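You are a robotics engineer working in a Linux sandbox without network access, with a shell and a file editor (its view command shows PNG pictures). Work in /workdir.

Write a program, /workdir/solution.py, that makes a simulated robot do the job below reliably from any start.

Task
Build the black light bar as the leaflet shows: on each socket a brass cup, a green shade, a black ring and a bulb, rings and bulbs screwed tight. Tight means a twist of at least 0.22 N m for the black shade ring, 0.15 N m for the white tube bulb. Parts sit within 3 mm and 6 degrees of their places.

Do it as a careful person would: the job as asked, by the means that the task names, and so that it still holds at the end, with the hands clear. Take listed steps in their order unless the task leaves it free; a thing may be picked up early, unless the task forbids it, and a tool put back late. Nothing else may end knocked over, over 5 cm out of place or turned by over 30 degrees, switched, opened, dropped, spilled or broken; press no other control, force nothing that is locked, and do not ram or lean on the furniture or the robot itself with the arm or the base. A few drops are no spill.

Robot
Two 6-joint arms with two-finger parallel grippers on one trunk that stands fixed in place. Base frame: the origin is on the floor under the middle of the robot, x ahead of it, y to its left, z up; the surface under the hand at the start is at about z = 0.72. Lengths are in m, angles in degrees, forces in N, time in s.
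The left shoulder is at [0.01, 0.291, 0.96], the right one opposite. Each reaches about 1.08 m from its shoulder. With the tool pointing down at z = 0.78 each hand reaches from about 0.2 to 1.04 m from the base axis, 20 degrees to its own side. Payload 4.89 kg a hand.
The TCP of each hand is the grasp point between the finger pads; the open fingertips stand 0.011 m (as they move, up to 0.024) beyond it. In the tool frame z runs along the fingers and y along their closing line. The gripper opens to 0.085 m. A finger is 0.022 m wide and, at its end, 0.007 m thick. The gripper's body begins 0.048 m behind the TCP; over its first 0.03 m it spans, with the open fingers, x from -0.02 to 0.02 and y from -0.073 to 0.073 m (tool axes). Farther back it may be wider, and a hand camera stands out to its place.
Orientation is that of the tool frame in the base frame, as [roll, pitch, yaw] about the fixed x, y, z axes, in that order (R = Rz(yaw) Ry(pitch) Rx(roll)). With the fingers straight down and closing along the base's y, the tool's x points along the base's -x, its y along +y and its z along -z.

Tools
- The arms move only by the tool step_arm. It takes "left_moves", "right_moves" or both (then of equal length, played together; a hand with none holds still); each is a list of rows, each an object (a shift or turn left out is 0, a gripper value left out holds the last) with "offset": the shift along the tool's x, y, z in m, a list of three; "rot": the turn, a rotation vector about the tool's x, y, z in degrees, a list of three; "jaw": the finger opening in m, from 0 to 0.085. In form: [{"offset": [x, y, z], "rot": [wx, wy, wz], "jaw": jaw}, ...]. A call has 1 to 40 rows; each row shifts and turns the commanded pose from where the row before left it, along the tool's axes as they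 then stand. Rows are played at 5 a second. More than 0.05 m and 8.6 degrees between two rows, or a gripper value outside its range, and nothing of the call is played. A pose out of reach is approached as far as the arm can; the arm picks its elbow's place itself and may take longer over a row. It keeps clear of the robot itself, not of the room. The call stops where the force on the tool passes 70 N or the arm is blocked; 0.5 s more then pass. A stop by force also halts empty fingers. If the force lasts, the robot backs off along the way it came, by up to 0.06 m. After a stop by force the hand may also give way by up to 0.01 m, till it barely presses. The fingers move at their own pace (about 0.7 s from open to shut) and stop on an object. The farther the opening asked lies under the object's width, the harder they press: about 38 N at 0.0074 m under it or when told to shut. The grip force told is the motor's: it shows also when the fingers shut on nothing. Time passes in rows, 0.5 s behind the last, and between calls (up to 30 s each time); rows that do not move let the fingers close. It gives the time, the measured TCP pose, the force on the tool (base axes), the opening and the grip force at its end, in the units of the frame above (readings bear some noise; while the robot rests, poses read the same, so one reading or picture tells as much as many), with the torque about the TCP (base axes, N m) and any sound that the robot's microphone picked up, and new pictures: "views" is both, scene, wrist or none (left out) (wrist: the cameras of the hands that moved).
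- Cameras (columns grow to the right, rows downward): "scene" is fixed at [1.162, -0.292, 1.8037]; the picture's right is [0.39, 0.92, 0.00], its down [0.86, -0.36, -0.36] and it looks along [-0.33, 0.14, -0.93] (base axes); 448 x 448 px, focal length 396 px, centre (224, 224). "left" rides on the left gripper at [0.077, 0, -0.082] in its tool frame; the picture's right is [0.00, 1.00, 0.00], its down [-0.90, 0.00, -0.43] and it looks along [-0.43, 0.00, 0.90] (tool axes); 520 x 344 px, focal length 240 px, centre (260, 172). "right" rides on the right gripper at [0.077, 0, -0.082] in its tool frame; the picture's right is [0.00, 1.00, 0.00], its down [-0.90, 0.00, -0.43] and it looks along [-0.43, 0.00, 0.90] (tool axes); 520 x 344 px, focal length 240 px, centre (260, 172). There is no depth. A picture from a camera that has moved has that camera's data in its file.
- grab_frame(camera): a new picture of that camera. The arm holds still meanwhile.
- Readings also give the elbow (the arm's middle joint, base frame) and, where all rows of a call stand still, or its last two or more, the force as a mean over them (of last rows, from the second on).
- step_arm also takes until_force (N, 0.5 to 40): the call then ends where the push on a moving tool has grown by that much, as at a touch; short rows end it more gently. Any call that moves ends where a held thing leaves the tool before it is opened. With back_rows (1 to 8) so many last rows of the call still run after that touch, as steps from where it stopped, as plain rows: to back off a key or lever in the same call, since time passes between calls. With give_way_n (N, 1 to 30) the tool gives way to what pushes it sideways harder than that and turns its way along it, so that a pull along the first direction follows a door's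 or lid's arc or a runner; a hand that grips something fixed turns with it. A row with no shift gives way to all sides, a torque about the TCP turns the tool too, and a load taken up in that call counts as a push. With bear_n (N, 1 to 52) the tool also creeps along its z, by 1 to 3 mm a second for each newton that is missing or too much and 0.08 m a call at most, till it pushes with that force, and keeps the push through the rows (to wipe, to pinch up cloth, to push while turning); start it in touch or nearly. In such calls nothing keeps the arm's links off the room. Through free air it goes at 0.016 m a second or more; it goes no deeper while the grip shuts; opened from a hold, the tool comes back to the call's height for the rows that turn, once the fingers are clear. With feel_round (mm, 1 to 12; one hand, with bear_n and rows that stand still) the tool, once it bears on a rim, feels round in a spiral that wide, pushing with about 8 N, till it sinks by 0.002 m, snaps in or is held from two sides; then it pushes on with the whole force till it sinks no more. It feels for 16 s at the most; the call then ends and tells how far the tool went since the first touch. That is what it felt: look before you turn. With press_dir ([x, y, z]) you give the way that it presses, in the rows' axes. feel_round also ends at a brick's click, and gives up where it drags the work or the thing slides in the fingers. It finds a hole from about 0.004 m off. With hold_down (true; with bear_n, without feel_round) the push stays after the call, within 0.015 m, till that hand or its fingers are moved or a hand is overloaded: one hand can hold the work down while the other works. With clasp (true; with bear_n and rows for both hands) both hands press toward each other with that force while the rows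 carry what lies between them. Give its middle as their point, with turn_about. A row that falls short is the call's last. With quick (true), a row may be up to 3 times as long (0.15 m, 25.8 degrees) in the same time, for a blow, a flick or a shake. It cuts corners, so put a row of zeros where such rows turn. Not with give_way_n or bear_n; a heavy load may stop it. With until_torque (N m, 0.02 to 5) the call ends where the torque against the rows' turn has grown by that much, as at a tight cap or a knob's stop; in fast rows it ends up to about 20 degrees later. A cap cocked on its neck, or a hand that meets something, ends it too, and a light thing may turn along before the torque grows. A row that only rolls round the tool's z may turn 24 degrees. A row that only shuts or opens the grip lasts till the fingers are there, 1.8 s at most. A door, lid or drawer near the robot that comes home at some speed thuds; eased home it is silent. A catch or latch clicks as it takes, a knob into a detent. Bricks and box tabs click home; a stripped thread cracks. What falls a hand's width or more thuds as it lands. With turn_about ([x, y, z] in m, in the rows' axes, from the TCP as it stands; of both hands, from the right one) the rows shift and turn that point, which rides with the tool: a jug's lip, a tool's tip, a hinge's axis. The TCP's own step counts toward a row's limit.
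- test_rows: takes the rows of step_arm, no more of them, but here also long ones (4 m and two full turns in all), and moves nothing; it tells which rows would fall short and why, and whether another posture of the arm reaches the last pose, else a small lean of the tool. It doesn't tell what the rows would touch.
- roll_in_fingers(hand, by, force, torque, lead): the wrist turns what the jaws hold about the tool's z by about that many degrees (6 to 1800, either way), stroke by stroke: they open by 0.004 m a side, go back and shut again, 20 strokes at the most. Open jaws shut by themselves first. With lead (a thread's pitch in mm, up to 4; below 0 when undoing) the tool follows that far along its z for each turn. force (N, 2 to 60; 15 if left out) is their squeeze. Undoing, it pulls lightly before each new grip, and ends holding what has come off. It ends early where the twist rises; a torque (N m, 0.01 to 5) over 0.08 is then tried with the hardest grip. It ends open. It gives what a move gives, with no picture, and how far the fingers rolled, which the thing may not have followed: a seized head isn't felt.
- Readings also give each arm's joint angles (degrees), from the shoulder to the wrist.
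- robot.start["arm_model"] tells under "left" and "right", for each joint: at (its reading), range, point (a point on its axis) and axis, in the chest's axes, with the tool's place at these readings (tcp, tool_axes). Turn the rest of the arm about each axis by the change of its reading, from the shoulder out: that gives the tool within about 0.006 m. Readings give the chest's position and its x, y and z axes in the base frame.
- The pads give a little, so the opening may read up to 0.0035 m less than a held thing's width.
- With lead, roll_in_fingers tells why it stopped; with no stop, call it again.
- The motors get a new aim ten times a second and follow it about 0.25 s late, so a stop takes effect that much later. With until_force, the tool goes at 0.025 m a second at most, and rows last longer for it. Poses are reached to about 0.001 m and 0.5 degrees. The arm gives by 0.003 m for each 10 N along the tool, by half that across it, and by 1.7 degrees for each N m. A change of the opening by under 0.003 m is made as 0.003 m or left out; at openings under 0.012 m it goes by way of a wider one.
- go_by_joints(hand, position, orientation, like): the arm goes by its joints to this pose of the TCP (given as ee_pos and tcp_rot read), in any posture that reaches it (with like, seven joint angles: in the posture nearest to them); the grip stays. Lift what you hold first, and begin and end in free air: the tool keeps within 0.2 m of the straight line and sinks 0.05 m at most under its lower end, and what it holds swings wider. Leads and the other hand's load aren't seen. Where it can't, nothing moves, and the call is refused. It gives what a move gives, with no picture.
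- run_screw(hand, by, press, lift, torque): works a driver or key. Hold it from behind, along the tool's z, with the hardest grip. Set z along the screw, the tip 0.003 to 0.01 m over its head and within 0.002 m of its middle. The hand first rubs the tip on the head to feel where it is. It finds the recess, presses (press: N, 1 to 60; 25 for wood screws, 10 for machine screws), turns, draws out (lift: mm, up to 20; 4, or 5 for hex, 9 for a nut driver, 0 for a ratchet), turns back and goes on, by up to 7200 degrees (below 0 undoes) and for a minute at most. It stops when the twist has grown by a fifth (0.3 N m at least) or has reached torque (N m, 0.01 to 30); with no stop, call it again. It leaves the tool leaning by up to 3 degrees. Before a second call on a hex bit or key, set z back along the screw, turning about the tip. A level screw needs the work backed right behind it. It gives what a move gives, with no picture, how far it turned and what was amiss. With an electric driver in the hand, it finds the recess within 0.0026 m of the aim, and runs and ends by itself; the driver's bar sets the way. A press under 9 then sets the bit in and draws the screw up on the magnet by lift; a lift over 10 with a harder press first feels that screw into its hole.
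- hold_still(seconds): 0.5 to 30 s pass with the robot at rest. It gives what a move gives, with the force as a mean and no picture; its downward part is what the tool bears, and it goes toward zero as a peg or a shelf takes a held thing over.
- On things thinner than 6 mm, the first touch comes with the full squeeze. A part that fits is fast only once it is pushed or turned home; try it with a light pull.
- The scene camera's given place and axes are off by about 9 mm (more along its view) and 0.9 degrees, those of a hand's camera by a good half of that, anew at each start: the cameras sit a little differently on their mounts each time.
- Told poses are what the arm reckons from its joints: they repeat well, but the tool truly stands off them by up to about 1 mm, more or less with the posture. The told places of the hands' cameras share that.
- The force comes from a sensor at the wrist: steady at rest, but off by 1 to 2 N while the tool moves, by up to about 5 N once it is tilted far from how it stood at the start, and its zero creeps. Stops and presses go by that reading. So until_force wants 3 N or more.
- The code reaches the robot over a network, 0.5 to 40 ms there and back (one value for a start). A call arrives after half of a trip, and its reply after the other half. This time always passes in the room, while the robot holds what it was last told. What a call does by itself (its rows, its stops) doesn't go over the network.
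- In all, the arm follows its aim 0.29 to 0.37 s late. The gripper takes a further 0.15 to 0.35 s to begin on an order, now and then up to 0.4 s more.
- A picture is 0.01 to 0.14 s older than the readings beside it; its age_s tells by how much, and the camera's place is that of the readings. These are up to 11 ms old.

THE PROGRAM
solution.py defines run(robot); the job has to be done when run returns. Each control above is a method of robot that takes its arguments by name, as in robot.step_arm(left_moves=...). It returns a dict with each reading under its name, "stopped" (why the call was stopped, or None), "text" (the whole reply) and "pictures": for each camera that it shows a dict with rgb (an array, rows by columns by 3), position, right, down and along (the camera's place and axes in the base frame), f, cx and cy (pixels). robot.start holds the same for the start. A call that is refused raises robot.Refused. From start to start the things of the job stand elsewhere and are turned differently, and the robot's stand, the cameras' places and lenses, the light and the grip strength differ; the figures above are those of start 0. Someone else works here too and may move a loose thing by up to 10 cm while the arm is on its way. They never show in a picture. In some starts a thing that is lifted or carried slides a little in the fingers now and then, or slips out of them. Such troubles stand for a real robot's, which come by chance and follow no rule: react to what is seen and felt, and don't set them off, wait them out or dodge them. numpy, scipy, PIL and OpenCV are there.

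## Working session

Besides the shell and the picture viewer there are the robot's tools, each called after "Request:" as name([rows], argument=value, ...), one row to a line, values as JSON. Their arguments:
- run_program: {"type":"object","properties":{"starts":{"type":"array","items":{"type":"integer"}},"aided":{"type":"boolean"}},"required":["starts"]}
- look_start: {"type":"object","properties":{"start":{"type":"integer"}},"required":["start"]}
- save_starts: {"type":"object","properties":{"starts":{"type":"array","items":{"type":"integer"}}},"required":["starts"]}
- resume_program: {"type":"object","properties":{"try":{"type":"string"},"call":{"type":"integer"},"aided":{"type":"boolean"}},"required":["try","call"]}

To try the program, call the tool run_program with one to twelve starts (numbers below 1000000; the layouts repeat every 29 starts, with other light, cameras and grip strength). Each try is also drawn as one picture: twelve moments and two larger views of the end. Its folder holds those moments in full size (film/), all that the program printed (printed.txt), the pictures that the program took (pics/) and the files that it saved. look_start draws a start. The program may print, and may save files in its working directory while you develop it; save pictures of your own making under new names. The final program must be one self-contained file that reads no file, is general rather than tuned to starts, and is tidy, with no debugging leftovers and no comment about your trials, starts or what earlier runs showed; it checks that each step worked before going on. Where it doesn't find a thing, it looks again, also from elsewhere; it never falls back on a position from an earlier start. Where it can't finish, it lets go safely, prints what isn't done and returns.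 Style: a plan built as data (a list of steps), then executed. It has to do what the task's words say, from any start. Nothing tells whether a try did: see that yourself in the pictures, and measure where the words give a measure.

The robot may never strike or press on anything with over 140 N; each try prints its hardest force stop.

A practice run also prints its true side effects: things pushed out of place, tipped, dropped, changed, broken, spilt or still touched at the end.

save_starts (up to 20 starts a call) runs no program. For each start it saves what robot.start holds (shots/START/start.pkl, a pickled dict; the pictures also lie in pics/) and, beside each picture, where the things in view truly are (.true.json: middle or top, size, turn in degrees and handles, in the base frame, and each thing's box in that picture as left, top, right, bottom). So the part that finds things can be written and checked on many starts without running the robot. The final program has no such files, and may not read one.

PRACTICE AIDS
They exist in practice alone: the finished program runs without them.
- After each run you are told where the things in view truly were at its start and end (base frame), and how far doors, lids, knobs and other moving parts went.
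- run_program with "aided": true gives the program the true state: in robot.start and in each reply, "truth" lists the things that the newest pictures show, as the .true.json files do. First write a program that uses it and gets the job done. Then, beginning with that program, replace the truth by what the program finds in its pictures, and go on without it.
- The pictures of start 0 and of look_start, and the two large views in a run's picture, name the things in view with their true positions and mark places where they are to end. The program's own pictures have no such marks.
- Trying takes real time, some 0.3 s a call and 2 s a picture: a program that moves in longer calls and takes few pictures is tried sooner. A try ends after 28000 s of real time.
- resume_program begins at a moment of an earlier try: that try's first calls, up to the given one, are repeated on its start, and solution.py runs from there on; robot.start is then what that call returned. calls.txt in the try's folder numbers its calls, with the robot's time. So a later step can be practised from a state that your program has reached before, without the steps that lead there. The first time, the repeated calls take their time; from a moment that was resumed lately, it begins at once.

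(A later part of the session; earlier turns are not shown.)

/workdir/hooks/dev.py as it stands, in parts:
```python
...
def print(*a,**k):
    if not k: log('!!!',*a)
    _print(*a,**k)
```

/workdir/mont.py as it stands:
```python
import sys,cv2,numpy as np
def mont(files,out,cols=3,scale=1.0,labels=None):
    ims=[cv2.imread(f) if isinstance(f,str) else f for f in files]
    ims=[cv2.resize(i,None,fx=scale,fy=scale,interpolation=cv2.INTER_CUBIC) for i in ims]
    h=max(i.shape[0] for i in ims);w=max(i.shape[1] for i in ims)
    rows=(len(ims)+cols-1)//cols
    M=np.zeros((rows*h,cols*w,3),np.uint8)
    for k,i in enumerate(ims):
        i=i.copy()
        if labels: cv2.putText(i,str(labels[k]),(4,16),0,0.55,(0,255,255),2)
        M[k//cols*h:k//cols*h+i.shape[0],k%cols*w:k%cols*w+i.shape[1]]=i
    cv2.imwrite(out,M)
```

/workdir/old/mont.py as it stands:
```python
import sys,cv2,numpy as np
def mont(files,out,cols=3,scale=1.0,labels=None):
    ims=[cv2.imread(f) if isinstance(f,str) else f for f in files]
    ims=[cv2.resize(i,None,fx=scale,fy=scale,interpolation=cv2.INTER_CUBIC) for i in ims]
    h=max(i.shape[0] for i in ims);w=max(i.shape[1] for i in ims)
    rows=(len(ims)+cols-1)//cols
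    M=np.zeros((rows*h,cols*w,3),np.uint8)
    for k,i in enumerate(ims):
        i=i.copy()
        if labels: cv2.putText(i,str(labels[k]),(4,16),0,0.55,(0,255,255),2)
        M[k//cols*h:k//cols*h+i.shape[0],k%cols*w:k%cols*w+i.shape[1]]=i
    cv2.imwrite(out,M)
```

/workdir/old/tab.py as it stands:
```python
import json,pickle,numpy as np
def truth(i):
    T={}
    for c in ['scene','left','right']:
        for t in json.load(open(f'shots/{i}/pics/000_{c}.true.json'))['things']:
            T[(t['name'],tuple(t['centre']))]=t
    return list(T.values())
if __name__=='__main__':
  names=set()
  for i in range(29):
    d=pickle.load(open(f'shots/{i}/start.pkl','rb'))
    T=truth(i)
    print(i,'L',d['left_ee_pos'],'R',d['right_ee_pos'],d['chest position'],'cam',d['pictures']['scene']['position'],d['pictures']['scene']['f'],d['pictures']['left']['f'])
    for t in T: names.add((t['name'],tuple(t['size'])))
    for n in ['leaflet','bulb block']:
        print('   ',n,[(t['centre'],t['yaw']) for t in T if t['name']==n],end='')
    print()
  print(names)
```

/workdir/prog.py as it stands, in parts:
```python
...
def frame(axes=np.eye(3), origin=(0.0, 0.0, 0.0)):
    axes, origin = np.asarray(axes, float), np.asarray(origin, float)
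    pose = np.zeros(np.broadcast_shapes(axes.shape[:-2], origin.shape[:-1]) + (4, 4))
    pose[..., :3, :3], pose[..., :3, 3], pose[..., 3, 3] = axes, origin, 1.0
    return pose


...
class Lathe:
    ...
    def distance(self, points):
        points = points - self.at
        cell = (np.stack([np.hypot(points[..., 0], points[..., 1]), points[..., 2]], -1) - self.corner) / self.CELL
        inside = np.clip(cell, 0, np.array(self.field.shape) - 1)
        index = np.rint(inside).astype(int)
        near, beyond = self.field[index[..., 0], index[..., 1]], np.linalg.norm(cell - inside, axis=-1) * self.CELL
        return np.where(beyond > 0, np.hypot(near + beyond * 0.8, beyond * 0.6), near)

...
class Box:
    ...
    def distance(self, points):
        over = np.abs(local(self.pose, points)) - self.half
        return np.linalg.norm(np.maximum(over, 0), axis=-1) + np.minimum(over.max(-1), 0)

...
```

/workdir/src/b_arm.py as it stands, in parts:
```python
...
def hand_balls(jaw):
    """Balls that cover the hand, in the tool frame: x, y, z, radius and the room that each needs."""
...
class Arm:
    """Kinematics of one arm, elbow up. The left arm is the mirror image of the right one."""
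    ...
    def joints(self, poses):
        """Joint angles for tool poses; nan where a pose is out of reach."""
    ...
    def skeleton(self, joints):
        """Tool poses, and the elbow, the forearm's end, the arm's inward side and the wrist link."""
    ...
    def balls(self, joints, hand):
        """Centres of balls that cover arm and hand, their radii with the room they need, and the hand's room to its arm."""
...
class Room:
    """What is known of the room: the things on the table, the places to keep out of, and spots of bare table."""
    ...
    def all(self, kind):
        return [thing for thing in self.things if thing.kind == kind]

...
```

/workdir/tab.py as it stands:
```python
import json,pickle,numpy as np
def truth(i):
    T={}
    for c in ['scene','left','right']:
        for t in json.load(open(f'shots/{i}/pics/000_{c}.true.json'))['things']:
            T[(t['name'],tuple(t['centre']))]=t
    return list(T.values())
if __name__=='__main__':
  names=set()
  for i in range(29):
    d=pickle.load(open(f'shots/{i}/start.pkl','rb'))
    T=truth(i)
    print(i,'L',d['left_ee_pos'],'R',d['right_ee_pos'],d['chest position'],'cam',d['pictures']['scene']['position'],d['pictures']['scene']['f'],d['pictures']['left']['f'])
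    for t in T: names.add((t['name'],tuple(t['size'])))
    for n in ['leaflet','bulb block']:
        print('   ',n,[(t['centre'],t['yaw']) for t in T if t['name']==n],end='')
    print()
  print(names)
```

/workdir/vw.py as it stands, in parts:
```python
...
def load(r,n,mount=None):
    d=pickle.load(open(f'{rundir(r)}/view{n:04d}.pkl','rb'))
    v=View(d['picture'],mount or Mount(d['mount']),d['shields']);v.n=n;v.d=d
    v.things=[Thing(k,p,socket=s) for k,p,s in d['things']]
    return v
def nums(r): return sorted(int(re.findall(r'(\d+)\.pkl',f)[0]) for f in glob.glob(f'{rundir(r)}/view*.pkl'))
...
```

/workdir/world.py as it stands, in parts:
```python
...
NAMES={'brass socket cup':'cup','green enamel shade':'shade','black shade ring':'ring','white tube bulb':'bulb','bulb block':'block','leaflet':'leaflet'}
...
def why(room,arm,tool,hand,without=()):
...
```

View /workdir/v/a.png

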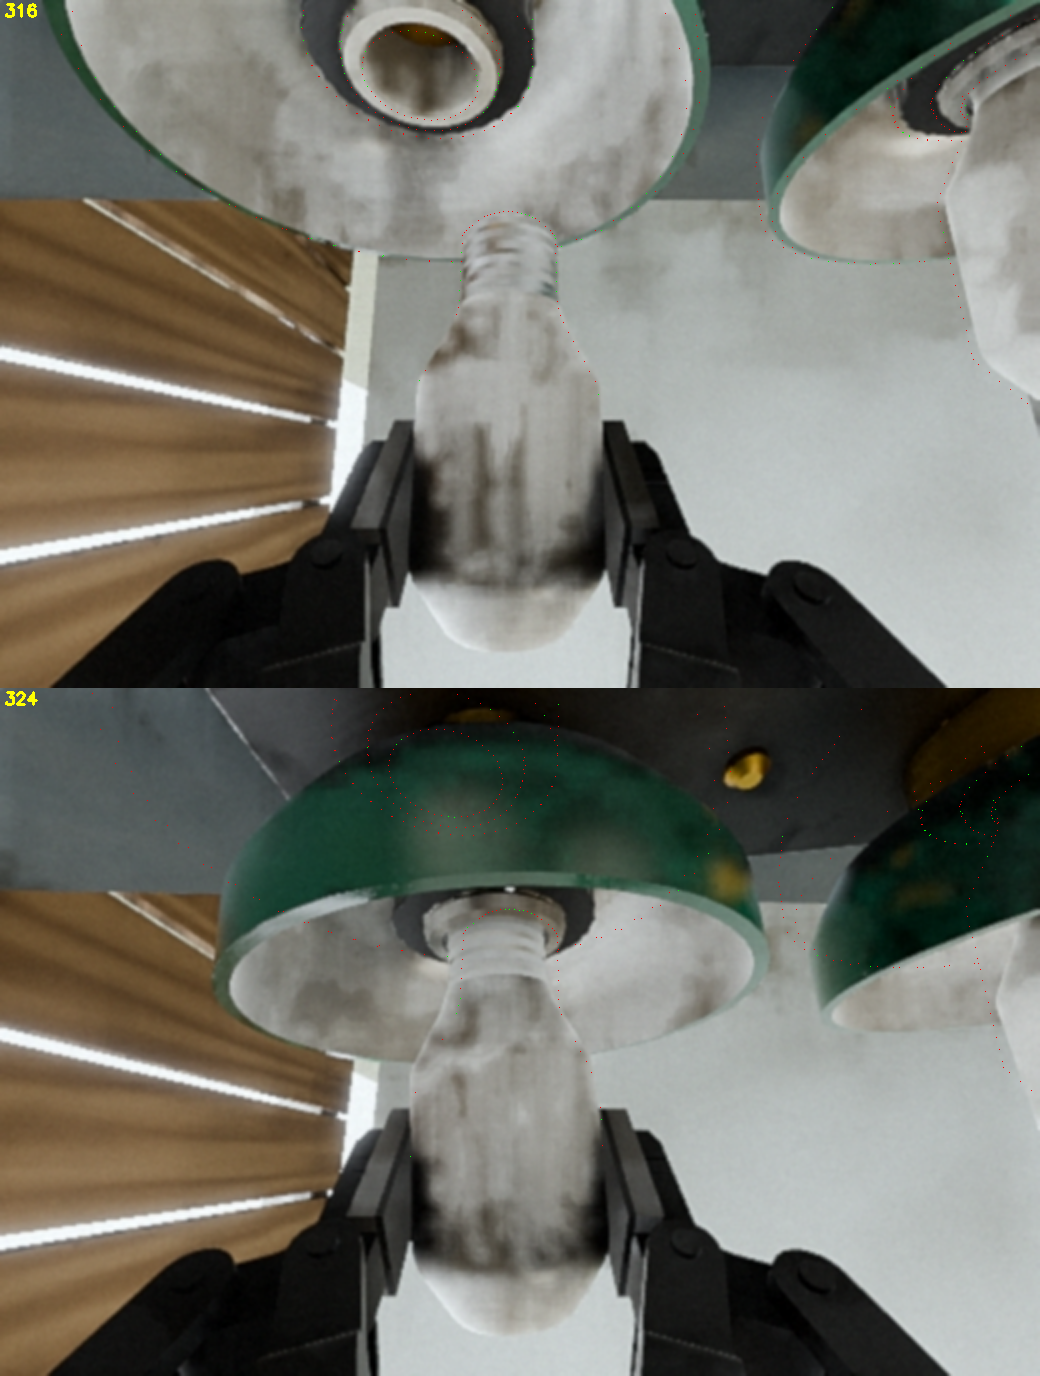

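```bash
cd /workdir && awk -F'[][ ]' '$2>=225 && $2<=275' runs/028_start58/log.txt | cut -c1-260; python3 -c "
from vw import *
print([n for n in nums('28_58') if 230<n<275])"
```

```text
[228 870s/746]     bar 0.82 [ 0.8974 -0.1101  0.7565] -90.00
[231 942s/801]     roll_in_fingers {'hand': 'left', 'by': 1188.0000000000005, 'force': 18, 'torque': 0.42, 'lead': 3.0}  [0.9042, 0.0393, 0.8041] [179.4, -0.7, 23.1] F [-0.7, -0.2, -0.7] jaw 0.0684 {'fingers rolled': 990.0, 'strokes': 7}
[232 982s/836]     roll_in_fingers {'hand': 'left', 'by': 300, 'force': 18, 'torque': 0.42, 'lead': 3.0} the twist at the wrist rose to the torque asked for [0.8998, 0.0408, 0.8063] [-180.0, -0.5, -83.4] F [-0.1, -0.3, -0.8] jaw 0.0672 {'fingers rolled': 77.0,
[233 995s/847]     roll_in_fingers {'hand': 'left', 'by': 300, 'force': 18, 'torque': 0.42, 'lead': 3.0} the twist at the wrist rose to the torque asked for [0.8987, 0.0404, 0.8066] [179.9, -0.5, -84.0] F [-0.2, -0.3, -0.8] jaw 0.0664 {'fingers rolled': 0.0, '
[234 998s/849]     TIGHT ring 0 1067.0
[234 998s/849] put on the first bulb
[234 998s/852]   move bulb [ 0.61   -0.3792  0.742 ] right cost 0.3 pitch 57 open 0.060 socket 1
[238 1010s/859]     refit bulb True 0.80 [ 0.6082 -0.3804  0.742 ] [-0.8 -0.4 -0. ] tilt 93/90
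[241 1018s/862]     grip 0.044
[245 1033s/874]     hold bulb 0.66 slide [ 0.3282 -0.8579  0.5769] 0.9deg err [ 0.2 -0.8 -1.1] tilt 2/4
[245 1033s/874]     bar 0.83 [ 0.8975 -0.11    0.7564] -90.15
[248 1040s/879]     step_arm {'until_force': 6} stopped in row 8 (right hand): TOUCH [0.8938, -0.1102, 0.859] [179.7, 34.5, -167.9] F [1.3, -1.5, -0.1] jaw 0.044 {}
[248 1040s/879]     insert True [ 1.6785  0.2347 -0.525 ] [ 1.3 -1.5 -0.1]
[251 1045s/882]     seating bulb 1 0.85 0.0618 [-0.8 -1.2 -0.7] tilt 2/0
[251 1045s/882] screw the first bulb tight
[254 1052s/886]     bar 0.76 [ 0.8975 -0.1097  0.7564] -90.28
[256 1056s/887]     step_arm {'until_force': 7} stopped in row 8 (right hand): TOUCH (hand on the other arm) [0.898, -0.1096, 0.8686] [-179.7, 0.5, -107.7] F [0.2, -0.5, -0.6] jaw 0.0544 {}
[256 1056s/887] !!! Trouble with 'screw the first bulb tight': the hand met something on the way down to the bulb.
[261 1071s/893]     bar 0.85 [ 0.8974 -0.1079  0.7564] -90.23
[261 1071s/894]     refit block False 0.35 [0.8301 0.191  0.732 ] [0.1 1.  0. ] tilt 0/0
[261 1071s/897] !!! Trouble with 'screw the first bulb tight': the block is nowhere to be seen.
[264 1078s/900]     bar 0.83 [ 0.8974 -0.1081  0.7564] -90.24
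[264 1078s/903] !!! Trouble with 'screw the first bulb tight': the block is nowhere to be seen.
[267 1085s/906]     bar 0.84 [ 0.8974 -0.1081  0.7564] -90.23
[267 1085s/910] !!! Trouble with 'screw the first bulb tight': the block is nowhere to be seen.
[270 1093s/913]     bar 0.84 [ 0.8974 -0.1081  0.7564] -90.24
[270 1093s/914]     refit bulb False 0.36 [0.776  0.2648 0.742 ] [13.  -0.2 -0. ] tilt 93/93
[270 1093s/917] !!! Trouble with 'screw the first bulb tight': the block is nowhere to be seen.
[273 1100s/920]     bar 0.84 [ 0.8974 -0.1081  0.7564] -90.23
[273 1100s/923] !!! Trouble with 'screw the first bulb tight': the block is nowhere to be seen.
[275 1105s/925]     bar 0.84 [ 0.8974 -0.1081  0.7564] -90.23
[275 1105s/930] !!! Trouble with 'screw the first bulb tight': the block is nowhere to be seen.
[238, 245, 251, 254, 261, 264, 267, 270, 273]
```

```bash
cd /workdir && awk -F'[][ ]' '$2>=40 && $2<=132' runs/028_start65/log.txt | cut -c1-230
```

```text
[44 162s/247]     bar [ 0.9002 -0.1108  0.757 ] 0.87 -
[44 162s/247]     leaflet [ 0.5181 -0.0935  0.853 ] 0.91 -
[44 162s/247]     block [0.8311 0.1896 0.732 ] 0.86 -
[44 162s/247]     shade [ 0.754  -0.1631  0.742 ] 0.82 [ 3.   1.9 -0. ] tilt 0/0
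[44 162s/247]     shade [0.7321 0.0307 0.742 ] 0.77 [2.1 0.7 0. ] tilt 0/0
[44 162s/247]     shade [ 0.6997 -0.3863  0.742 ] 0.66 [ 1.7  0.7 -0. ] tilt 0/0
[44 162s/248]     bulb [ 1.0039 -0.0302  0.742 ] 0.91 [ 0.9 -1.2  0. ] tilt 93/93
[44 162s/248]     bulb [0.8304 0.1892 0.7755] 0.81 [ 0.4 -0.8  0.5] tilt 0/0
[44 162s/248]     bulb [0.9029 0.3177 0.742 ] 0.78 [ 0.9 -0.3 -0. ] tilt 93/93
[44 162s/248]     cup [ 0.5674 -0.5116  0.733 ] 0.88 [ 1.4  2.4 -0. ] tilt 0/0
[44 162s/248]     cup [ 0.8391 -0.3781  0.733 ] 0.81 [ 0.1 -1.1 -0. ] tilt 0/0
[44 162s/248]     cup [ 1.0248 -0.5417  0.733 ] 0.80 [-0.2 -1.7 -0. ] tilt 0/0
[44 162s/248]     ring [ 0.9271 -0.4185  0.728 ] 0.81 [ 1.1  1.5 -0. ] tilt 0/0
[44 162s/248]     ring [ 0.6826 -0.5302  0.728 ] 0.80 [ 2.6  2.8 -0. ] tilt 0/0
[44 162s/248]     ring [ 0.9307 -0.5178  0.728 ] 0.60 [ 1.7  1.2 -0. ] tilt 0/0
[44 162s/248]    table [np.float64(-0.505), np.float64(0.195)] [np.float64(-0.805), np.float64(0.485)] [(np.float64(0.904), np.float64(0.1)), (np.float64(1.074), np.float64(0.3)), (np.float64(-1.129), np.float64(2.0))]
[44 162s/248]    mount [ -3.9476 -12.8462 -10.6052] [-0.2748  0.0675  0.6044]
[44 162s/248]    mount [1.8878 0.04   8.3626] [-0.2233  0.067  -0.0604]
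[44 162s/248]    mount [-4.0137  2.8727 -1.7713] [ 0.3704  0.06   -0.0289]
[44 162s/248] make sure of every part
[45 162s/249]     bar 0.87 [ 0.9001 -0.1111  0.757 ] -90.03
[47 170s/255]     refit shade True 0.68 [ 0.6988 -0.389   0.742 ] [ 0.8 -2.   0. ] tilt 0/0
[49 175s/258]     refit cup True 0.79 [ 1.0262 -0.5424  0.733 ] [ 1.2 -2.4 -0. ] tilt 0/0
[49 175s/258]     refit ring True 0.67 [ 0.9265 -0.4209  0.728 ] [ 0.5 -0.9 -0. ] tilt 0/0
[49 175s/258]     refit ring True 0.79 [ 0.9294 -0.521   0.728 ] [ 0.4 -2.  -0. ] tilt 0/0
[49 175s/258]    stock [('shade', [0.754, -0.163, 0.742]), ('shade', [0.732, 0.031, 0.742]), ('shade', [0.699, -0.389, 0.742]), ('bulb', [1.004, -0.03, 0.742]), ('bulb', [0.831, 0.189, 0.776]), ('bulb', [0.903, 0.318, 0.742]), ('c
[49 175s/258] put on the first cup
[49 175s/267]   move cup [ 0.839  -0.3782  0.733 ] right cost 0.2 pitch 0 open 0.070 socket 2
[52 182s/270]     refit cup True 0.84 [ 0.8395 -0.3789  0.733 ] [ 0.5 -1.9 -0. ] tilt 0/0
[52 182s/271]     refit ring True 0.79 [ 0.9265 -0.4212  0.728 ] [ 0.5 -1.2 -0. ] tilt 0/0
[55 191s/275]     grip 0.0532
[58 199s/281]     hold cup 0.91 slide [-0.5444 -1.0423 -0.042 ] 0.8deg err [ 0.8 -0.9 -0.1] tilt 2/1
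[58 199s/282]     bar 0.86 [ 0.901  -0.1112  0.757 ] -90.09
[61 208s/287]     step_arm {'until_force': 6} stopped in row 21 (right hand): TOUCH [0.9014, -0.2609, 0.7717] [-179.6, -1.0, 179.8] F [0.4, 0.0, 0.4] jaw 0.0532 {}
[61 208s/287]     insert True [ 1.1432 -0.7532  0.1815] [0.4 0.  0.4]
[64 215s/291]     seating cup 2 0.78 0.0264 [ 1.2 -1.1  1.3] tilt 3/0
[64 215s/291] put on the second cup
[64 215s/296]   move cup [ 0.5672 -0.5118  0.733 ] right cost 1.2 pitch 14 open 0.070 socket 1
[67 224s/300]     refit cup True 0.89 [ 0.5661 -0.5152  0.733 ] [ 0.1 -1.2  0. ] tilt 0/0
[67 224s/301]     refit ring True 0.87 [ 0.6805 -0.5344  0.728 ] [ 0.5 -1.4 -0. ] tilt 0/0
[70 233s/304]     grip 0.0532
[73 246s/313]     hold cup 0.92 slide [-0.4194 -0.5519  0.9958] 0.2deg err [ 2.  -1.1 -0.2] tilt 0/0
[73 246s/314]     bar 0.84 [ 0.9006 -0.111   0.757 ] -90.16
[76 255s/319]     step_arm {'until_force': 6} stopped in row 22 (right hand): TOUCH [0.8983, -0.111, 0.7735] [179.8, 13.8, -167.8] F [0.3, 0.3, 0.5] jaw 0.0532 {}
[76 255s/319]     insert True [ 0.5404  0.0133 -0.5186] [0.3 0.3 0.5]
[79 262s/322]     seating cup 1 0.76 0.0265 [ 0.9 -1.6  1.4] tilt 5/0
[79 262s/322] put on the third cup
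[79 262s/337]   move cup [ 1.0262 -0.5424  0.733 ] right cost 3.8 pitch 35 open 0.070 socket 0
[82 274s/342]     refit cup True 0.92 [ 1.0257 -0.5423  0.733 ] [ 0.7 -2.3  0. ] tilt 0/0
[84 281s/344]     step_arm {'until_force': 7} stopped in row 15 (right hand): the arm was blocked (upper arm on something outside) [1.0233, -0.5388, 0.7772] [179.2, 35.7, 128.0] F [-0.4, 1.4, -1.7] jaw 0.07 {'the right upper arm l
[84 281s/344] !!! Trouble with 'put on the third cup': the hand met something on the way down to the cup.
[90 302s/357]     bar 0.78 [ 0.8998 -0.1111  0.757 ] -90.14
[90 302s/359]    stock [('shade', [0.754, -0.163, 0.742]), ('shade', [0.732, 0.031, 0.742]), ('shade', [0.701, -0.385, 0.742]), ('bulb', [1.004, -0.03, 0.742]), ('bulb', [0.831, 0.189, 0.776]), ('bulb', [0.903, 0.318, 0.742]), ('c
[90 302s/366]   move cup [ 1.0249 -0.5419  0.733 ] right cost 3.9 pitch 35 open 0.070 socket 0
[95 326s/380]     refit cup True 0.71 [ 1.0256 -0.5415  0.733 ] [ 0.6 -1.5  0. ] tilt 0/0
[95 326s/381]     refit ring False 0.00 [ 0.9298 -0.5206  0.728 ] [ 0.8 -1.6 -0. ] tilt 0/0
[95 326s/381]     STRUCK ring [ 0.9298 -0.5206  0.728 ]
[95 326s/381] !!! Trouble with 'put on the third cup': a ring is not where it was thought to be.
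[100 346s/392]     bar 0.77 [ 0.8997 -0.1112  0.757 ] -90.16
[112 401s/471]     refit cup True 0.81 [ 1.0265 -0.5422  0.733 ] [ 1.5 -2.2  0. ] tilt 0/0
[112 401s/471]     refit ring True 0.63 [ 0.9269 -0.4207  0.728 ] [ 0.9 -0.7 -0. ] tilt 0/0
[112 401s/471]     refit ring True 0.78 [ 0.9298 -0.5208  0.728 ] [ 0.8 -1.8 -0. ] tilt 0/0
[112 401s/471]    stock [('shade', [0.754, -0.163, 0.742]), ('shade', [0.732, 0.031, 0.742]), ('shade', [0.701, -0.385, 0.742]), ('bulb', [1.004, -0.03, 0.742]), ('bulb', [0.831, 0.189, 0.776]), ('bulb', [0.903, 0.318, 0.742]), ('
[112 401s/480]   move cup [ 1.0265 -0.5422  0.733 ] right cost 3.9 pitch 35 open 0.070 socket 0
[115 414s/484]     refit cup True 0.70 [ 1.0258 -0.5415  0.733 ] [ 0.8 -1.5  0. ] tilt 0/0
[115 414s/485]     refit ring True 0.21 [ 0.9339 -0.5163  0.728 ] [ 4.9  2.7 -0. ] tilt 0/0
[117 420s/488]     step_arm {'until_force': 7} stopped in row 11 (right hand): the arm was blocked (upper arm on something outside) [1.0227, -0.5365, 0.7964] [-179.0, -35.9, -57.4] F [-1.0, 1.4, -1.5] jaw 0.07 {'the right upper ar
[117 420s/488] !!! Trouble with 'put on the third cup': the hand met something on the way down to the cup.
[122 440s/498]     bar 0.78 [ 0.8997 -0.1111  0.7571] -90.14
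[122 440s/499]    stock [('shade', [0.754, -0.163, 0.742]), ('shade', [0.732, 0.031, 0.742]), ('shade', [0.701, -0.385, 0.742]), ('bulb', [1.004, -0.03, 0.742]), ('bulb', [0.831, 0.189, 0.776]), ('bulb', [0.903, 0.318, 0.742]), ('
[122 440s/506]   move cup [ 1.0249 -0.5418  0.733 ] right cost 6.8 pitch 35 open 0.070 socket 0
[127 458s/514]     refit cup True 0.90 [ 1.026  -0.5424  0.733 ] [ 1.  -2.4  0. ] tilt 0/0
[129 465s/517]     step_arm {'until_force': 7} stopped in row 16 (right hand): the arm was blocked (upper arm on something outside) [1.024, -0.5393, 0.7796] [179.4, 36.1, 127.9] F [-0.4, 1.0, -1.4] jaw 0.07 {'the right upper arm l
[129 465s/517] !!! Trouble with 'put on the third cup': the hand met something on the way down to the cup.
```

```bash
cd /workdir && grep -h "blocked\|other arm\|outside\|itself" runs/0{24,25,26,27,28}_start*/log.txt | cut -c1-420 | head -30; grep -c "blocked" runs/028_start*/log.txt; cat runs/028_start65/printed.txt | tail -15 | cut -c1-600
```

```text
[18 76s/178]     step_arm {} stopped in row 25 (left hand): the arm was blocked (forearm on something outside) [0.5085, 0.328, 0.9811] [164.1, -36.2, -73.3] F [-0.8, -2.3, -0.1] jaw 0.0853 {'the left forearm leant on something, up to 68 N': '', 'hardest press of base, trunk or arm so far': '62 N', 'stops so far': 1}
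[18 76s/178] !!! Trouble with 'calibrate the cameras': the left arm stopped: stopped in row 25 (left hand): the arm was blocked (forearm on something outside); the commanded pose is now the measured one.
[30 131s/267]     step_arm {} stopped in row 25 (left hand): the arm was blocked (forearm on something outside) [0.5095, 0.3173, 0.9806] [164.4, -36.5, -72.8] F [-0.7, -1.4, -0.3] jaw 0.0853 {'the left forearm leant on something, up to 54 N': '', 'hardest press of base, trunk or arm so far': '62 N', 'stops so far': 2}
[30 131s/267] !!! Trouble with 'calibrate the cameras': the left arm stopped: stopped in row 25 (left hand): the arm was blocked (forearm on something outside); the commanded pose is now the measured one.
[42 186s/352]     step_arm {} stopped in row 25 (left hand): the arm was blocked (forearm on something outside) [0.51, 0.3173, 0.9788] [164.4, -36.4, -73.2] F [-0.1, -1.0, -0.1] jaw 0.0853 {'the left forearm leant on something, up to 56 N': '', 'hardest press of base, trunk or arm so far': '62 N', 'stops so far': 3}
[42 186s/352] !!! Trouble with 'calibrate the cameras': the left arm stopped: stopped in row 25 (left hand): the arm was blocked (forearm on something outside); the commanded pose is now the measured one.
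[54 240s/411]     step_arm {} stopped in row 25 (left hand): the arm was blocked [0.5094, 0.3174, 0.9812] [163.8, -36.2, -72.1] F [-0.3, -1.6, 0.9] jaw 0.0853 {'the left forearm leant on something, up to 68 N': '', 'hardest press of base, trunk or arm so far': '66 N', 'stops so far': 4}
[54 240s/411] !!! Trouble with 'calibrate the cameras': the left arm stopped: stopped in row 25 (left hand): the arm was blocked; the commanded pose is now the measured one.
[66 291s/459]     step_arm {} stopped in row 25 (left hand): the arm was blocked (forearm on something outside) [0.5087, 0.3182, 0.9809] [163.9, -36.0, -71.6] F [-0.8, -1.2, 0.0] jaw 0.0853 {'the left forearm leant on something, up to 66 N': '', 'hardest press of base, trunk or arm so far': '66 N', 'stops so far': 5}
[66 291s/459] !!! Trouble with 'calibrate the cameras': the left arm stopped: stopped in row 25 (left hand): the arm was blocked (forearm on something outside); the commanded pose is now the measured one.
[256 1056s/887]     step_arm {'until_force': 7} stopped in row 8 (right hand): TOUCH (hand on the other arm) [0.898, -0.1096, 0.8686] [-179.7, 0.5, -107.7] F [0.2, -0.5, -0.6] jaw 0.0544 {}
[84 281s/344]     step_arm {'until_force': 7} stopped in row 15 (right hand): the arm was blocked (upper arm on something outside) [1.0233, -0.5388, 0.7772] [179.2, 35.7, 128.0] F [-0.4, 1.4, -1.7] jaw 0.07 {'the right upper arm leant on something, up to 75 N': '', 'hardest press of base, trunk or arm so far': '75 N', 'stops so far': 1}
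[117 420s/488]     step_arm {'until_force': 7} stopped in row 11 (right hand): the arm was blocked (upper arm on something outside) [1.0227, -0.5365, 0.7964] [-179.0, -35.9, -57.4] F [-1.0, 1.4, -1.5] jaw 0.07 {'the right upper arm leant on something, up to 74 N': '', 'hardest press of base, trunk or arm so far': '75 N', 'stops so far': 2}
[129 465s/517]     step_arm {'until_force': 7} stopped in row 16 (right hand): the arm was blocked (upper arm on something outside) [1.024, -0.5393, 0.7796] [179.4, 36.1, 127.9] F [-0.4, 1.0, -1.4] jaw 0.07 {'the right upper arm leant on something, up to 72 N': '', 'hardest press of base, trunk or arm so far': '75 N', 'stops so far': 3}
[165 627s/638]     step_arm {'until_force': 7} stopped in row 16 (right hand): the arm was blocked (upper arm on something outside) [1.0224, -0.5375, 0.7765] [-179.2, -35.7, -52.1] F [-0.8, 1.6, -1.5] jaw 0.07 {'the right upper arm leant on something, up to 74 N': '', 'hardest press of base, trunk or arm so far': '75 N', 'stops so far': 4}
[178 678s/669]     step_arm {'until_force': 7} stopped in row 15 (right hand): the arm was blocked (upper arm on something outside) [1.0239, -0.5391, 0.7822] [179.3, 35.7, 127.3] F [-0.8, 1.2, -1.6] jaw 0.07 {'the right upper arm leant on something, up to 76 N': '', 'hardest press of base, trunk or arm so far': '75 N', 'stops so far': 5}
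runs/028_start58/log.txt:0
runs/028_start59/log.txt:0
runs/028_start64/log.txt:0
runs/028_start65/log.txt:5
runs/028_start66/log.txt:0
runs/028_start68/log.txt:0
runs/028_start69/log.txt:0
runs/028_start72/log.txt:0
runs/028_start75/log.txt:0
runs/028_start80/log.txt:0
runs/028_start83/log.txt:0
runs/028_start86/log.txt:0
Trouble with 'put on the third cup': the hand met something on the way down to the cup.
Trouble with 'put on the third cup': a ring is not where it was thought to be.
Trouble with 'put on the third cup': the hand met something on the way down to the cup.
Trouble with 'put on the third cup': the hand met something on the way down to the cup.
Trouble with 'put on the third cup': a ring is not where it was thought to be.
Trouble with 'put on the third cup': the hand met something on the way down to the cup.
Trouble with 'put on the third cup': the hand met something on the way down to the cup.
Not done: put on the third cup; move the parts that the shades would shut in; put on the first shade; put on the second shade; put on the third shade; put on the first ring; screw the first ring tight; put on the second ring; screw the second ring tight; put on the third ring; screw the third ring tight; put on the first bulb; screw the first bulb tight; put on the second bulb; screw the second bulb tight; put on the third bulb; screw the third bulb tight; move the hands clear.
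```

```bash
cd /workdir && ls runs/028_start58/film | head -30; python3 - <<'E'
from vw import *
for r,n in (('28_58',254),('28_65',82),('28_65',115)):
    v=load(r,n)
    for h in v.d['hands']: print(r,h[0],h[1][:3,3],h[2])
import json
print(open('runs/028_start58/calls.txt').read()[:300])
E
```

```text
00_0s.png
01_51s.png
02_82s.png
03_135s.png
04_200s.png
05_254s.png
06_385s.png
07_483s.png
08_793s.png
09_1078s.png
10_1093s.png
11_1110s.png
28_58 left [0.8969 0.0419 0.8505] 0.0664
28_58 right [ 0.8974 -0.1101  0.8933] 0.0544
28_65 left [0.3758 0.4477 1.0781] 0.085
28_65 right [ 1.0214 -0.5371  0.8345] 0.07
28_65 left [0.376  0.4477 1.0782] 0.085
28_65 right [ 1.0222 -0.5372  0.8341] 0.07
1 2.3 s step_arm
2 6.9 s step_arm
3 9.6 s step_arm
4 12.0 s step_arm
5 12.0 s grab_frame
6 12.9 s step_arm
7 13.9 s step_arm
8 14.8 s step_arm
9 15.7 s step_arm
10 16.7 s step_arm
11 17.6 s step_arm
12 41.6 s step_arm
13 43.2 s step_arm
14 44.3 s step_arm
15 51.2 s step_arm
16 52.2 s step_arm
17 58.
```

```bash
cd /workdir && python3 - <<'E'
from vw import *
d=pickle.load(open('shots/7/start.pkl','rb'))
arms=[Arm(s,np.array(d['arm_model'][s]['point'][0])+d['chest position']) for s in ('left','right')]
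print(arms[1].base)
v=load('28_65',82);room=Room(arms);room.things=v.things;room.doubt=0
leaf=room.all('leaflet')[0];print(leaf.pose)
for p,r in (([1.0233, -0.5388, 0.7772],[179.2, 35.7, 128.0]),([1.0227, -0.5365, 0.7964],[-179.0, -35.9, -57.4]),([1.0224, -0.5375, 0.7765],[-179.2, -35.7, -52.1])):
    T=frame(Rotation.from_euler('xyz',r,degrees=True).as_matrix(),p)
    q=arms[1].joints(T);print(q,why(room,arms[1],T,hand_balls(.07)))
    c,rr,_=arms[1].balls(q,hand_balls(.07))
    print(np.c_[c[:9],leaf.distance(c[:9])-rr[:9]])
    print('elbow',arms[1].skeleton(q)[1])
from tab import truth
for t in truth(7):
    if t['name'] not in NAMES or t['name']=='leaflet': print(t)
E
ls runs/028_start65/film; ls runs/028_start65/pics | head -40
```

```text
[ 0.0601 -0.42    0.9601]
[[-0.0191 -0.9998 -0.0001  0.5181]
 [ 0.9998 -0.0191  0.     -0.0935]
 [-0.     -0.0001  1.      0.72  ]
 [ 0.      0.      0.      1.    ]]
[ -9.453   75.0518  36.4383 139.9042 112.598   36.4978] [ -9.  75.  36. 140. 113.  36.] cup:19:15.3 leaflet:-13:29.0 ring:34:35.1
[[ 0.2448 -0.3108  1.004   0.1654]
 [ 0.3055 -0.321   1.0204  0.1086]
 [ 0.3663 -0.3311  1.0368  0.059 ]
 [ 0.4271 -0.3412  1.0533  0.0299]
 [ 0.4684 -0.4677  1.0697  0.1198]
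 [ 0.4791 -0.4036  1.0697  0.0663]
 [ 0.4898 -0.3395  1.0697  0.029 ]
 [ 0.5167 -0.4889  1.0496  0.1514]
 [ 0.5598 -0.4961  1.0324  0.1671]]
elbow [ 0.4651 -0.4874  1.0697]
[  -8.6838   74.9174   33.3026  134.5002  115.4071 -137.6325] [  -9.   75.   33.  135.  115. -138.] leaflet:-13:27.6 cup:2:31.5 table:2:55.7
[[ 0.2432 -0.3084  1.0043  0.167 ]
 [ 0.304  -0.3177  1.0209  0.1099]
 [ 0.3649 -0.327   1.0375  0.0597]
 [ 0.4257 -0.3362  1.0541  0.0292]
 [ 0.4688 -0.4622  1.0707  0.1153]
 [ 0.4786 -0.3979  1.0707  0.0627]
 [ 0.4884 -0.3337  1.0707  0.0276]
 [ 0.5183 -0.4829  1.0535  0.1476]
 [ 0.5625 -0.4897  1.0388  0.1641]]
elbow [ 0.4658 -0.482   1.0707]
[  -9.3654   74.9353   36.7796  140.0601  112.6872 -143.3233] [  -9.   75.   37.  140.  113. -143.] cup:2:15.3 leaflet:-13:29.4 table:2:35.9
[[ 0.2445 -0.3106  1.0043  0.1657]
 [ 0.3053 -0.3206  1.0209  0.1089]
 [ 0.366  -0.3306  1.0374  0.0594]
 [ 0.4267 -0.3406  1.054   0.0304]
 [ 0.4683 -0.467   1.0706  0.1196]
 [ 0.4789 -0.4029  1.0706  0.0663]
 [ 0.4894 -0.3388  1.0706  0.0294]
 [ 0.5165 -0.4882  1.0503  0.1509]
 [ 0.5596 -0.4953  1.0329  0.1664]]
elbow [ 0.465  -0.4868  1.0706]
{'name': 'leaflet', 'centre': [0.518, -0.094, 0.853], 'size': [0.42, 0.193, 0.265], 'yaw': 91.0, 'tilt': 0, 'foot_top_z': [0.72, 0.985], 'box': [295, 111, 520, 284]}
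{'name': 'walnut cup peg', 'centre': [0.716, 0.46, 0.759], 'size': [0.016, 0.016, 0.066], 'yaw': 90.0, 'tilt': 0, 'foot_top_z': [0.725, 0.792]}
00_0s.png
01_40s.png
02_83s.png
03_121s.png
04_152s.png
05_185s.png
06_269s.png
07_321s.png
08_394s.png
09_465s.png
10_627s.png
11_699s.png
000_left.json
000_left.png
000_right.json
000_right.png
000_scene.json
000_scene.png
006_scene.json
006_scene.png
008_left.json
008_left.png
011_right.json
011_right.png
017_left.json
017_left.png
020_left.json
020_left.png
023_left.json
023_left.png
026_left.json
026_left.png
029_left.json
029_left.png
032_left.json
032_left.png
035_left.json
035_left.png
042_right.json
042_right.png
045_right.json
045_right.png
048_right.json
048_right.png
051_right.json
051_right.png
054_right.json
054_right.png
057_right.json
057_right.png
059_right.json
059_right.png
```

View /workdir/runs/028_start65/film.png

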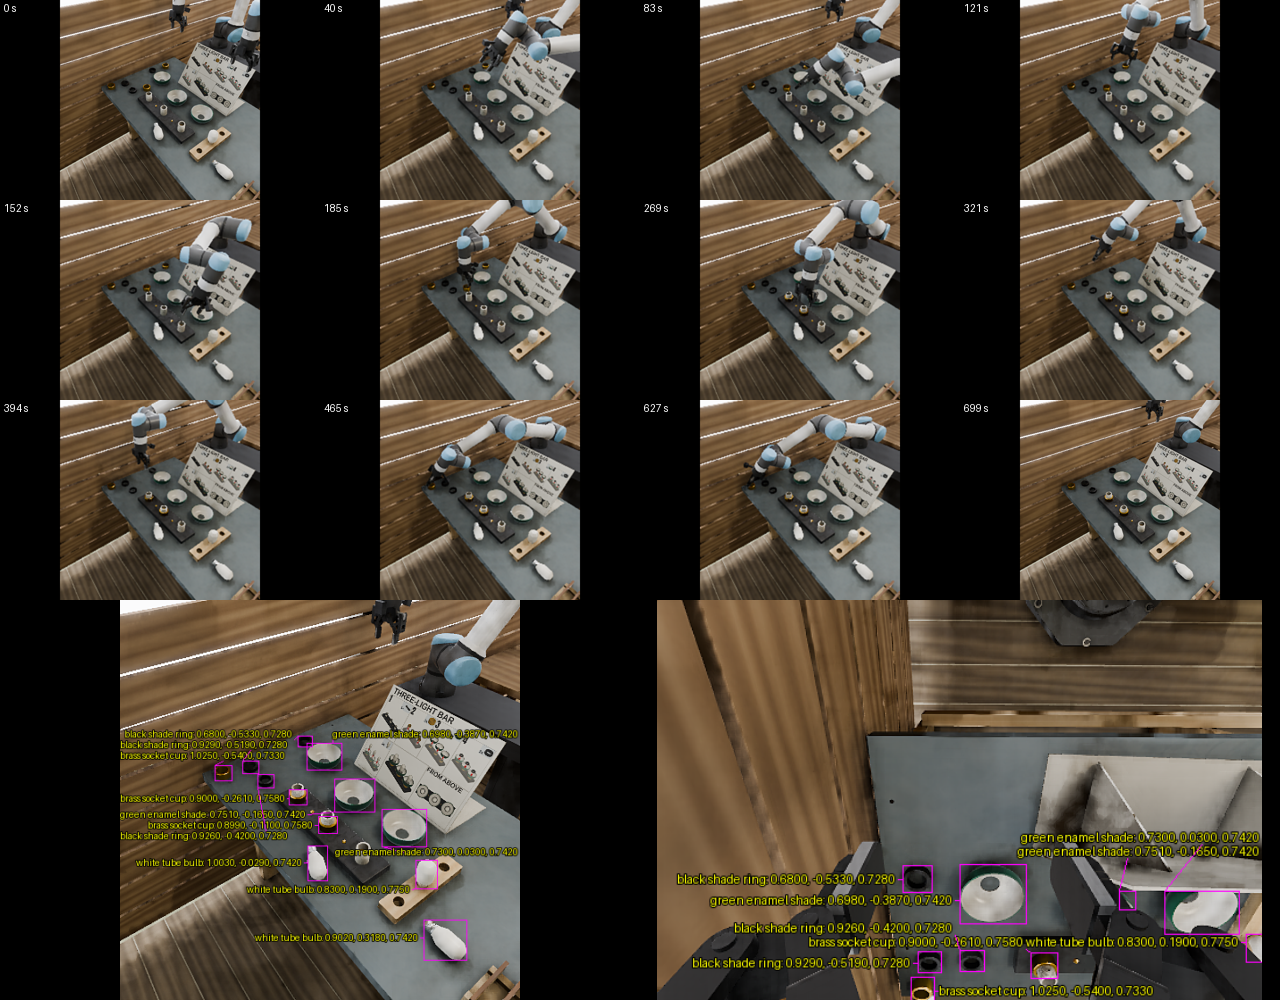

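Request:
save_starts(starts=[65,59,80,64,58])

```text
shots/65: start.pkl, pics/000_scene.true.json, pics/000_right.true.json, pics/000_left.true.json
shots/59: start.pkl, pics/000_scene.true.json, pics/000_right.true.json, pics/000_left.true.json
shots/80: start.pkl, pics/000_scene.true.json, pics/000_right.true.json, pics/000_left.true.json
shots/64: start.pkl, pics/000_scene.true.json, pics/000_right.true.json, pics/000_left.true.json
shots/58: start.pkl, pics/000_scene.true.json, pics/000_right.true.json, pics/000_left.true.json
```

```bash
cd /workdir && python3 - <<'E'
import pickle,glob,numpy as np
np.set_printoptions(precision=3,suppress=True,linewidth=200)
for i in sorted(int(f.split('/')[1]) for f in glob.glob('shots/*/start.pkl')):
    d=pickle.load(open(f'shots/{i}/start.pkl','rb'))
    p=d['pictures']['scene']
    print(i,np.array(d['arm_model']['right']['point'][0])+d['chest position'],np.array(d['chest position']),np.array(d['chest axes']).ravel()[[0,1,2]],'scene',np.array(p['position']),np.array(p['along']),round(p['f']))
E
```

```text
0 [ 0.06 -0.42  0.96] [0.   0.   0.96] [1. 0. 0.] scene [ 1.162 -0.292  1.804] [-0.328  0.137 -0.934] 396
1 [ 0.06 -0.42  0.96] [0.   0.   0.96] [1. 0. 0.] scene [ 1.076 -0.216  1.826] [-0.229  0.007 -0.973] 459
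2 [ 0.06 -0.42  0.96] [ 0.   -0.    0.96] [ 1. -0.  0.] scene [1.058 0.059 1.814] [-0.228 -0.159 -0.961] 343
3 [ 0.06 -0.42  0.96] [-0.   -0.    0.96] [ 1. -0.  0.] scene [ 1.161 -0.252  1.817] [-0.233  0.095 -0.968] 441
4 [ 0.06 -0.42  0.96] [-0.   -0.    0.96] [1. 0. 0.] scene [ 1.039 -0.16   1.851] [-0.212 -0.019 -0.977] 376
5 [ 0.06 -0.42  0.96] [-0.   -0.    0.96] [1. 0. 0.] scene [ 1.158 -0.189  1.77 ] [-0.349  0.103 -0.931] 332
6 [ 0.06 -0.42  0.96] [-0.    0.    0.96] [1. 0. 0.] scene [ 0.344 -0.118  1.802] [ 0.108  0.212 -0.971] 336
7 [ 0.06 -0.42  0.96] [ 0.   -0.    0.96] [1. 0. 0.] scene [1.096 0.157 1.828] [-0.171 -0.319 -0.932] 378
8 [ 0.06 -0.42  0.96] [ 0.   -0.    0.96] [1. 0. 0.] scene [1.107 0.472 1.647] [-0.256 -0.505 -0.824] 392
9 [ 0.06 -0.42  0.96] [-0.    0.    0.96] [ 1. -0.  0.] scene [1.119 0.04  1.779] [-0.288 -0.216 -0.933] 359
10 [ 0.06 -0.42  0.96] [-0.   -0.    0.96] [1. 0. 0.] scene [ 1.079 -0.193  1.833] [-0.244  0.016 -0.97 ] 384
11 [ 0.06 -0.42  0.96] [ 0.   -0.    0.96] [1. 0. 0.] scene [0.138 0.218 1.794] [ 0.352 -0.057 -0.934] 403
12 [ 0.06 -0.42  0.96] [-0.   -0.    0.96] [1. 0. 0.] scene [0.255 0.117 1.814] [ 0.242 -0.004 -0.97 ] 362
13 [ 0.06 -0.42  0.96] [-0.    0.    0.96] [1. 0. 0.] scene [ 1.071 -0.197  1.809] [-0.321 -0.055 -0.946] 389
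14 [ 0.06 -0.42  0.96] [0.   0.   0.96] [ 1. -0.  0.] scene [1.12  0.072 1.827] [-0.298 -0.129 -0.946] 399
15 [ 0.06 -0.42  0.96] [-0.   -0.    0.96] [ 1. -0.  0.] scene [1.295 0.48  1.473] [-0.503 -0.567 -0.652] 412
16 [ 0.06 -0.42  0.96] [-0.   -0.    0.96] [ 1. -0.  0.] scene [1.136 0.62  1.477] [-0.357 -0.669 -0.651] 397
17 [ 0.06 -0.42  0.96] [0.   0.   0.96] [1. 0. 0.] scene [1.229 0.027 1.779] [-0.412 -0.082 -0.907] 466
18 [ 0.06 -0.42  0.96] [-0.   -0.    0.96] [ 1. -0.  0.] scene [ 1.17  -0.103  1.799] [-0.377 -0.051 -0.925] 400
19 [ 0.06 -0.42  0.96] [-0.   -0.    0.96] [1. 0. 0.] scene [0.305 0.079 1.849] [ 0.21   0.082 -0.974] 368
20 [ 0.06 -0.42  0.96] [-0.   -0.    0.96] [ 1. -0.  0.] scene [ 1.135 -0.137  1.786] [-0.339  0.06  -0.939] 362
21 [ 0.06 -0.42  0.96] [-0.   -0.    0.96] [1. 0. 0.] scene [1.154 0.039 2.087] [-0.338 -0.115 -0.934] 559
22 [ 0.06 -0.42  0.96] [ 0.   -0.    0.96] [1. 0. 0.] scene [ 1.146 -0.114  1.84 ] [-0.362 -0.099 -0.927] 382
23 [ 0.06 -0.42  0.96] [0.   0.   0.96] [ 1. -0.  0.] scene [ 1.179 -0.633  1.635] [-0.337  0.467 -0.818] 415
24 [ 0.06 -0.42  0.96] [-0.    0.    0.96] [ 1. -0.  0.] scene [ 1.006 -0.028  1.814] [-0.224 -0.036 -0.974] 390
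25 [ 0.06 -0.42  0.96] [-0.    0.    0.96] [ 1. -0.  0.] scene [1.046 0.058 1.832] [-0.182 -0.29  -0.94 ] 396
26 [ 0.06 -0.42  0.96] [-0.   -0.    0.96] [1. 0. 0.] scene [1.027 0.274 1.689] [-0.257 -0.443 -0.859] 380
27 [ 0.06 -0.42  0.96] [-0.   -0.    0.96] [1. 0. 0.] scene [0.189 0.187 1.777] [ 0.291 -0.141 -0.946] 370
28 [ 0.06 -0.42  0.96] [ 0.   -0.    0.96] [1. 0. 0.] scene [ 1.084 -0.255  1.8  ] [-0.276  0.054 -0.96 ] 355
58 [ 0.06 -0.42  0.96] [ 0.   -0.    0.96] [1. 0. 0.] scene [ 1.105 -0.281  1.818] [-0.269  0.131 -0.954] 404
59 [ 0.06 -0.42  0.96] [ 0.   -0.    0.96] [1. 0. 0.] scene [ 1.238 -0.174  1.783] [-0.44  -0.057 -0.896] 420
64 [ 0.06 -0.42  0.96] [-0.    0.    0.96] [1. 0. 0.] scene [ 0.16  -0.692  1.217] [ 0.39   0.806 -0.446] 517
65 [ 0.06 -0.42  0.96] [-0.    0.    0.96] [1. 0. 0.] scene [1.356 0.467 1.524] [-0.439 -0.587 -0.681] 414
80 [ 0.06 -0.42  0.96] [-0.    0.    0.96] [ 1. -0.  0.] scene [1.067 0.327 1.71 ] [-0.242 -0.482 -0.842] 416
```

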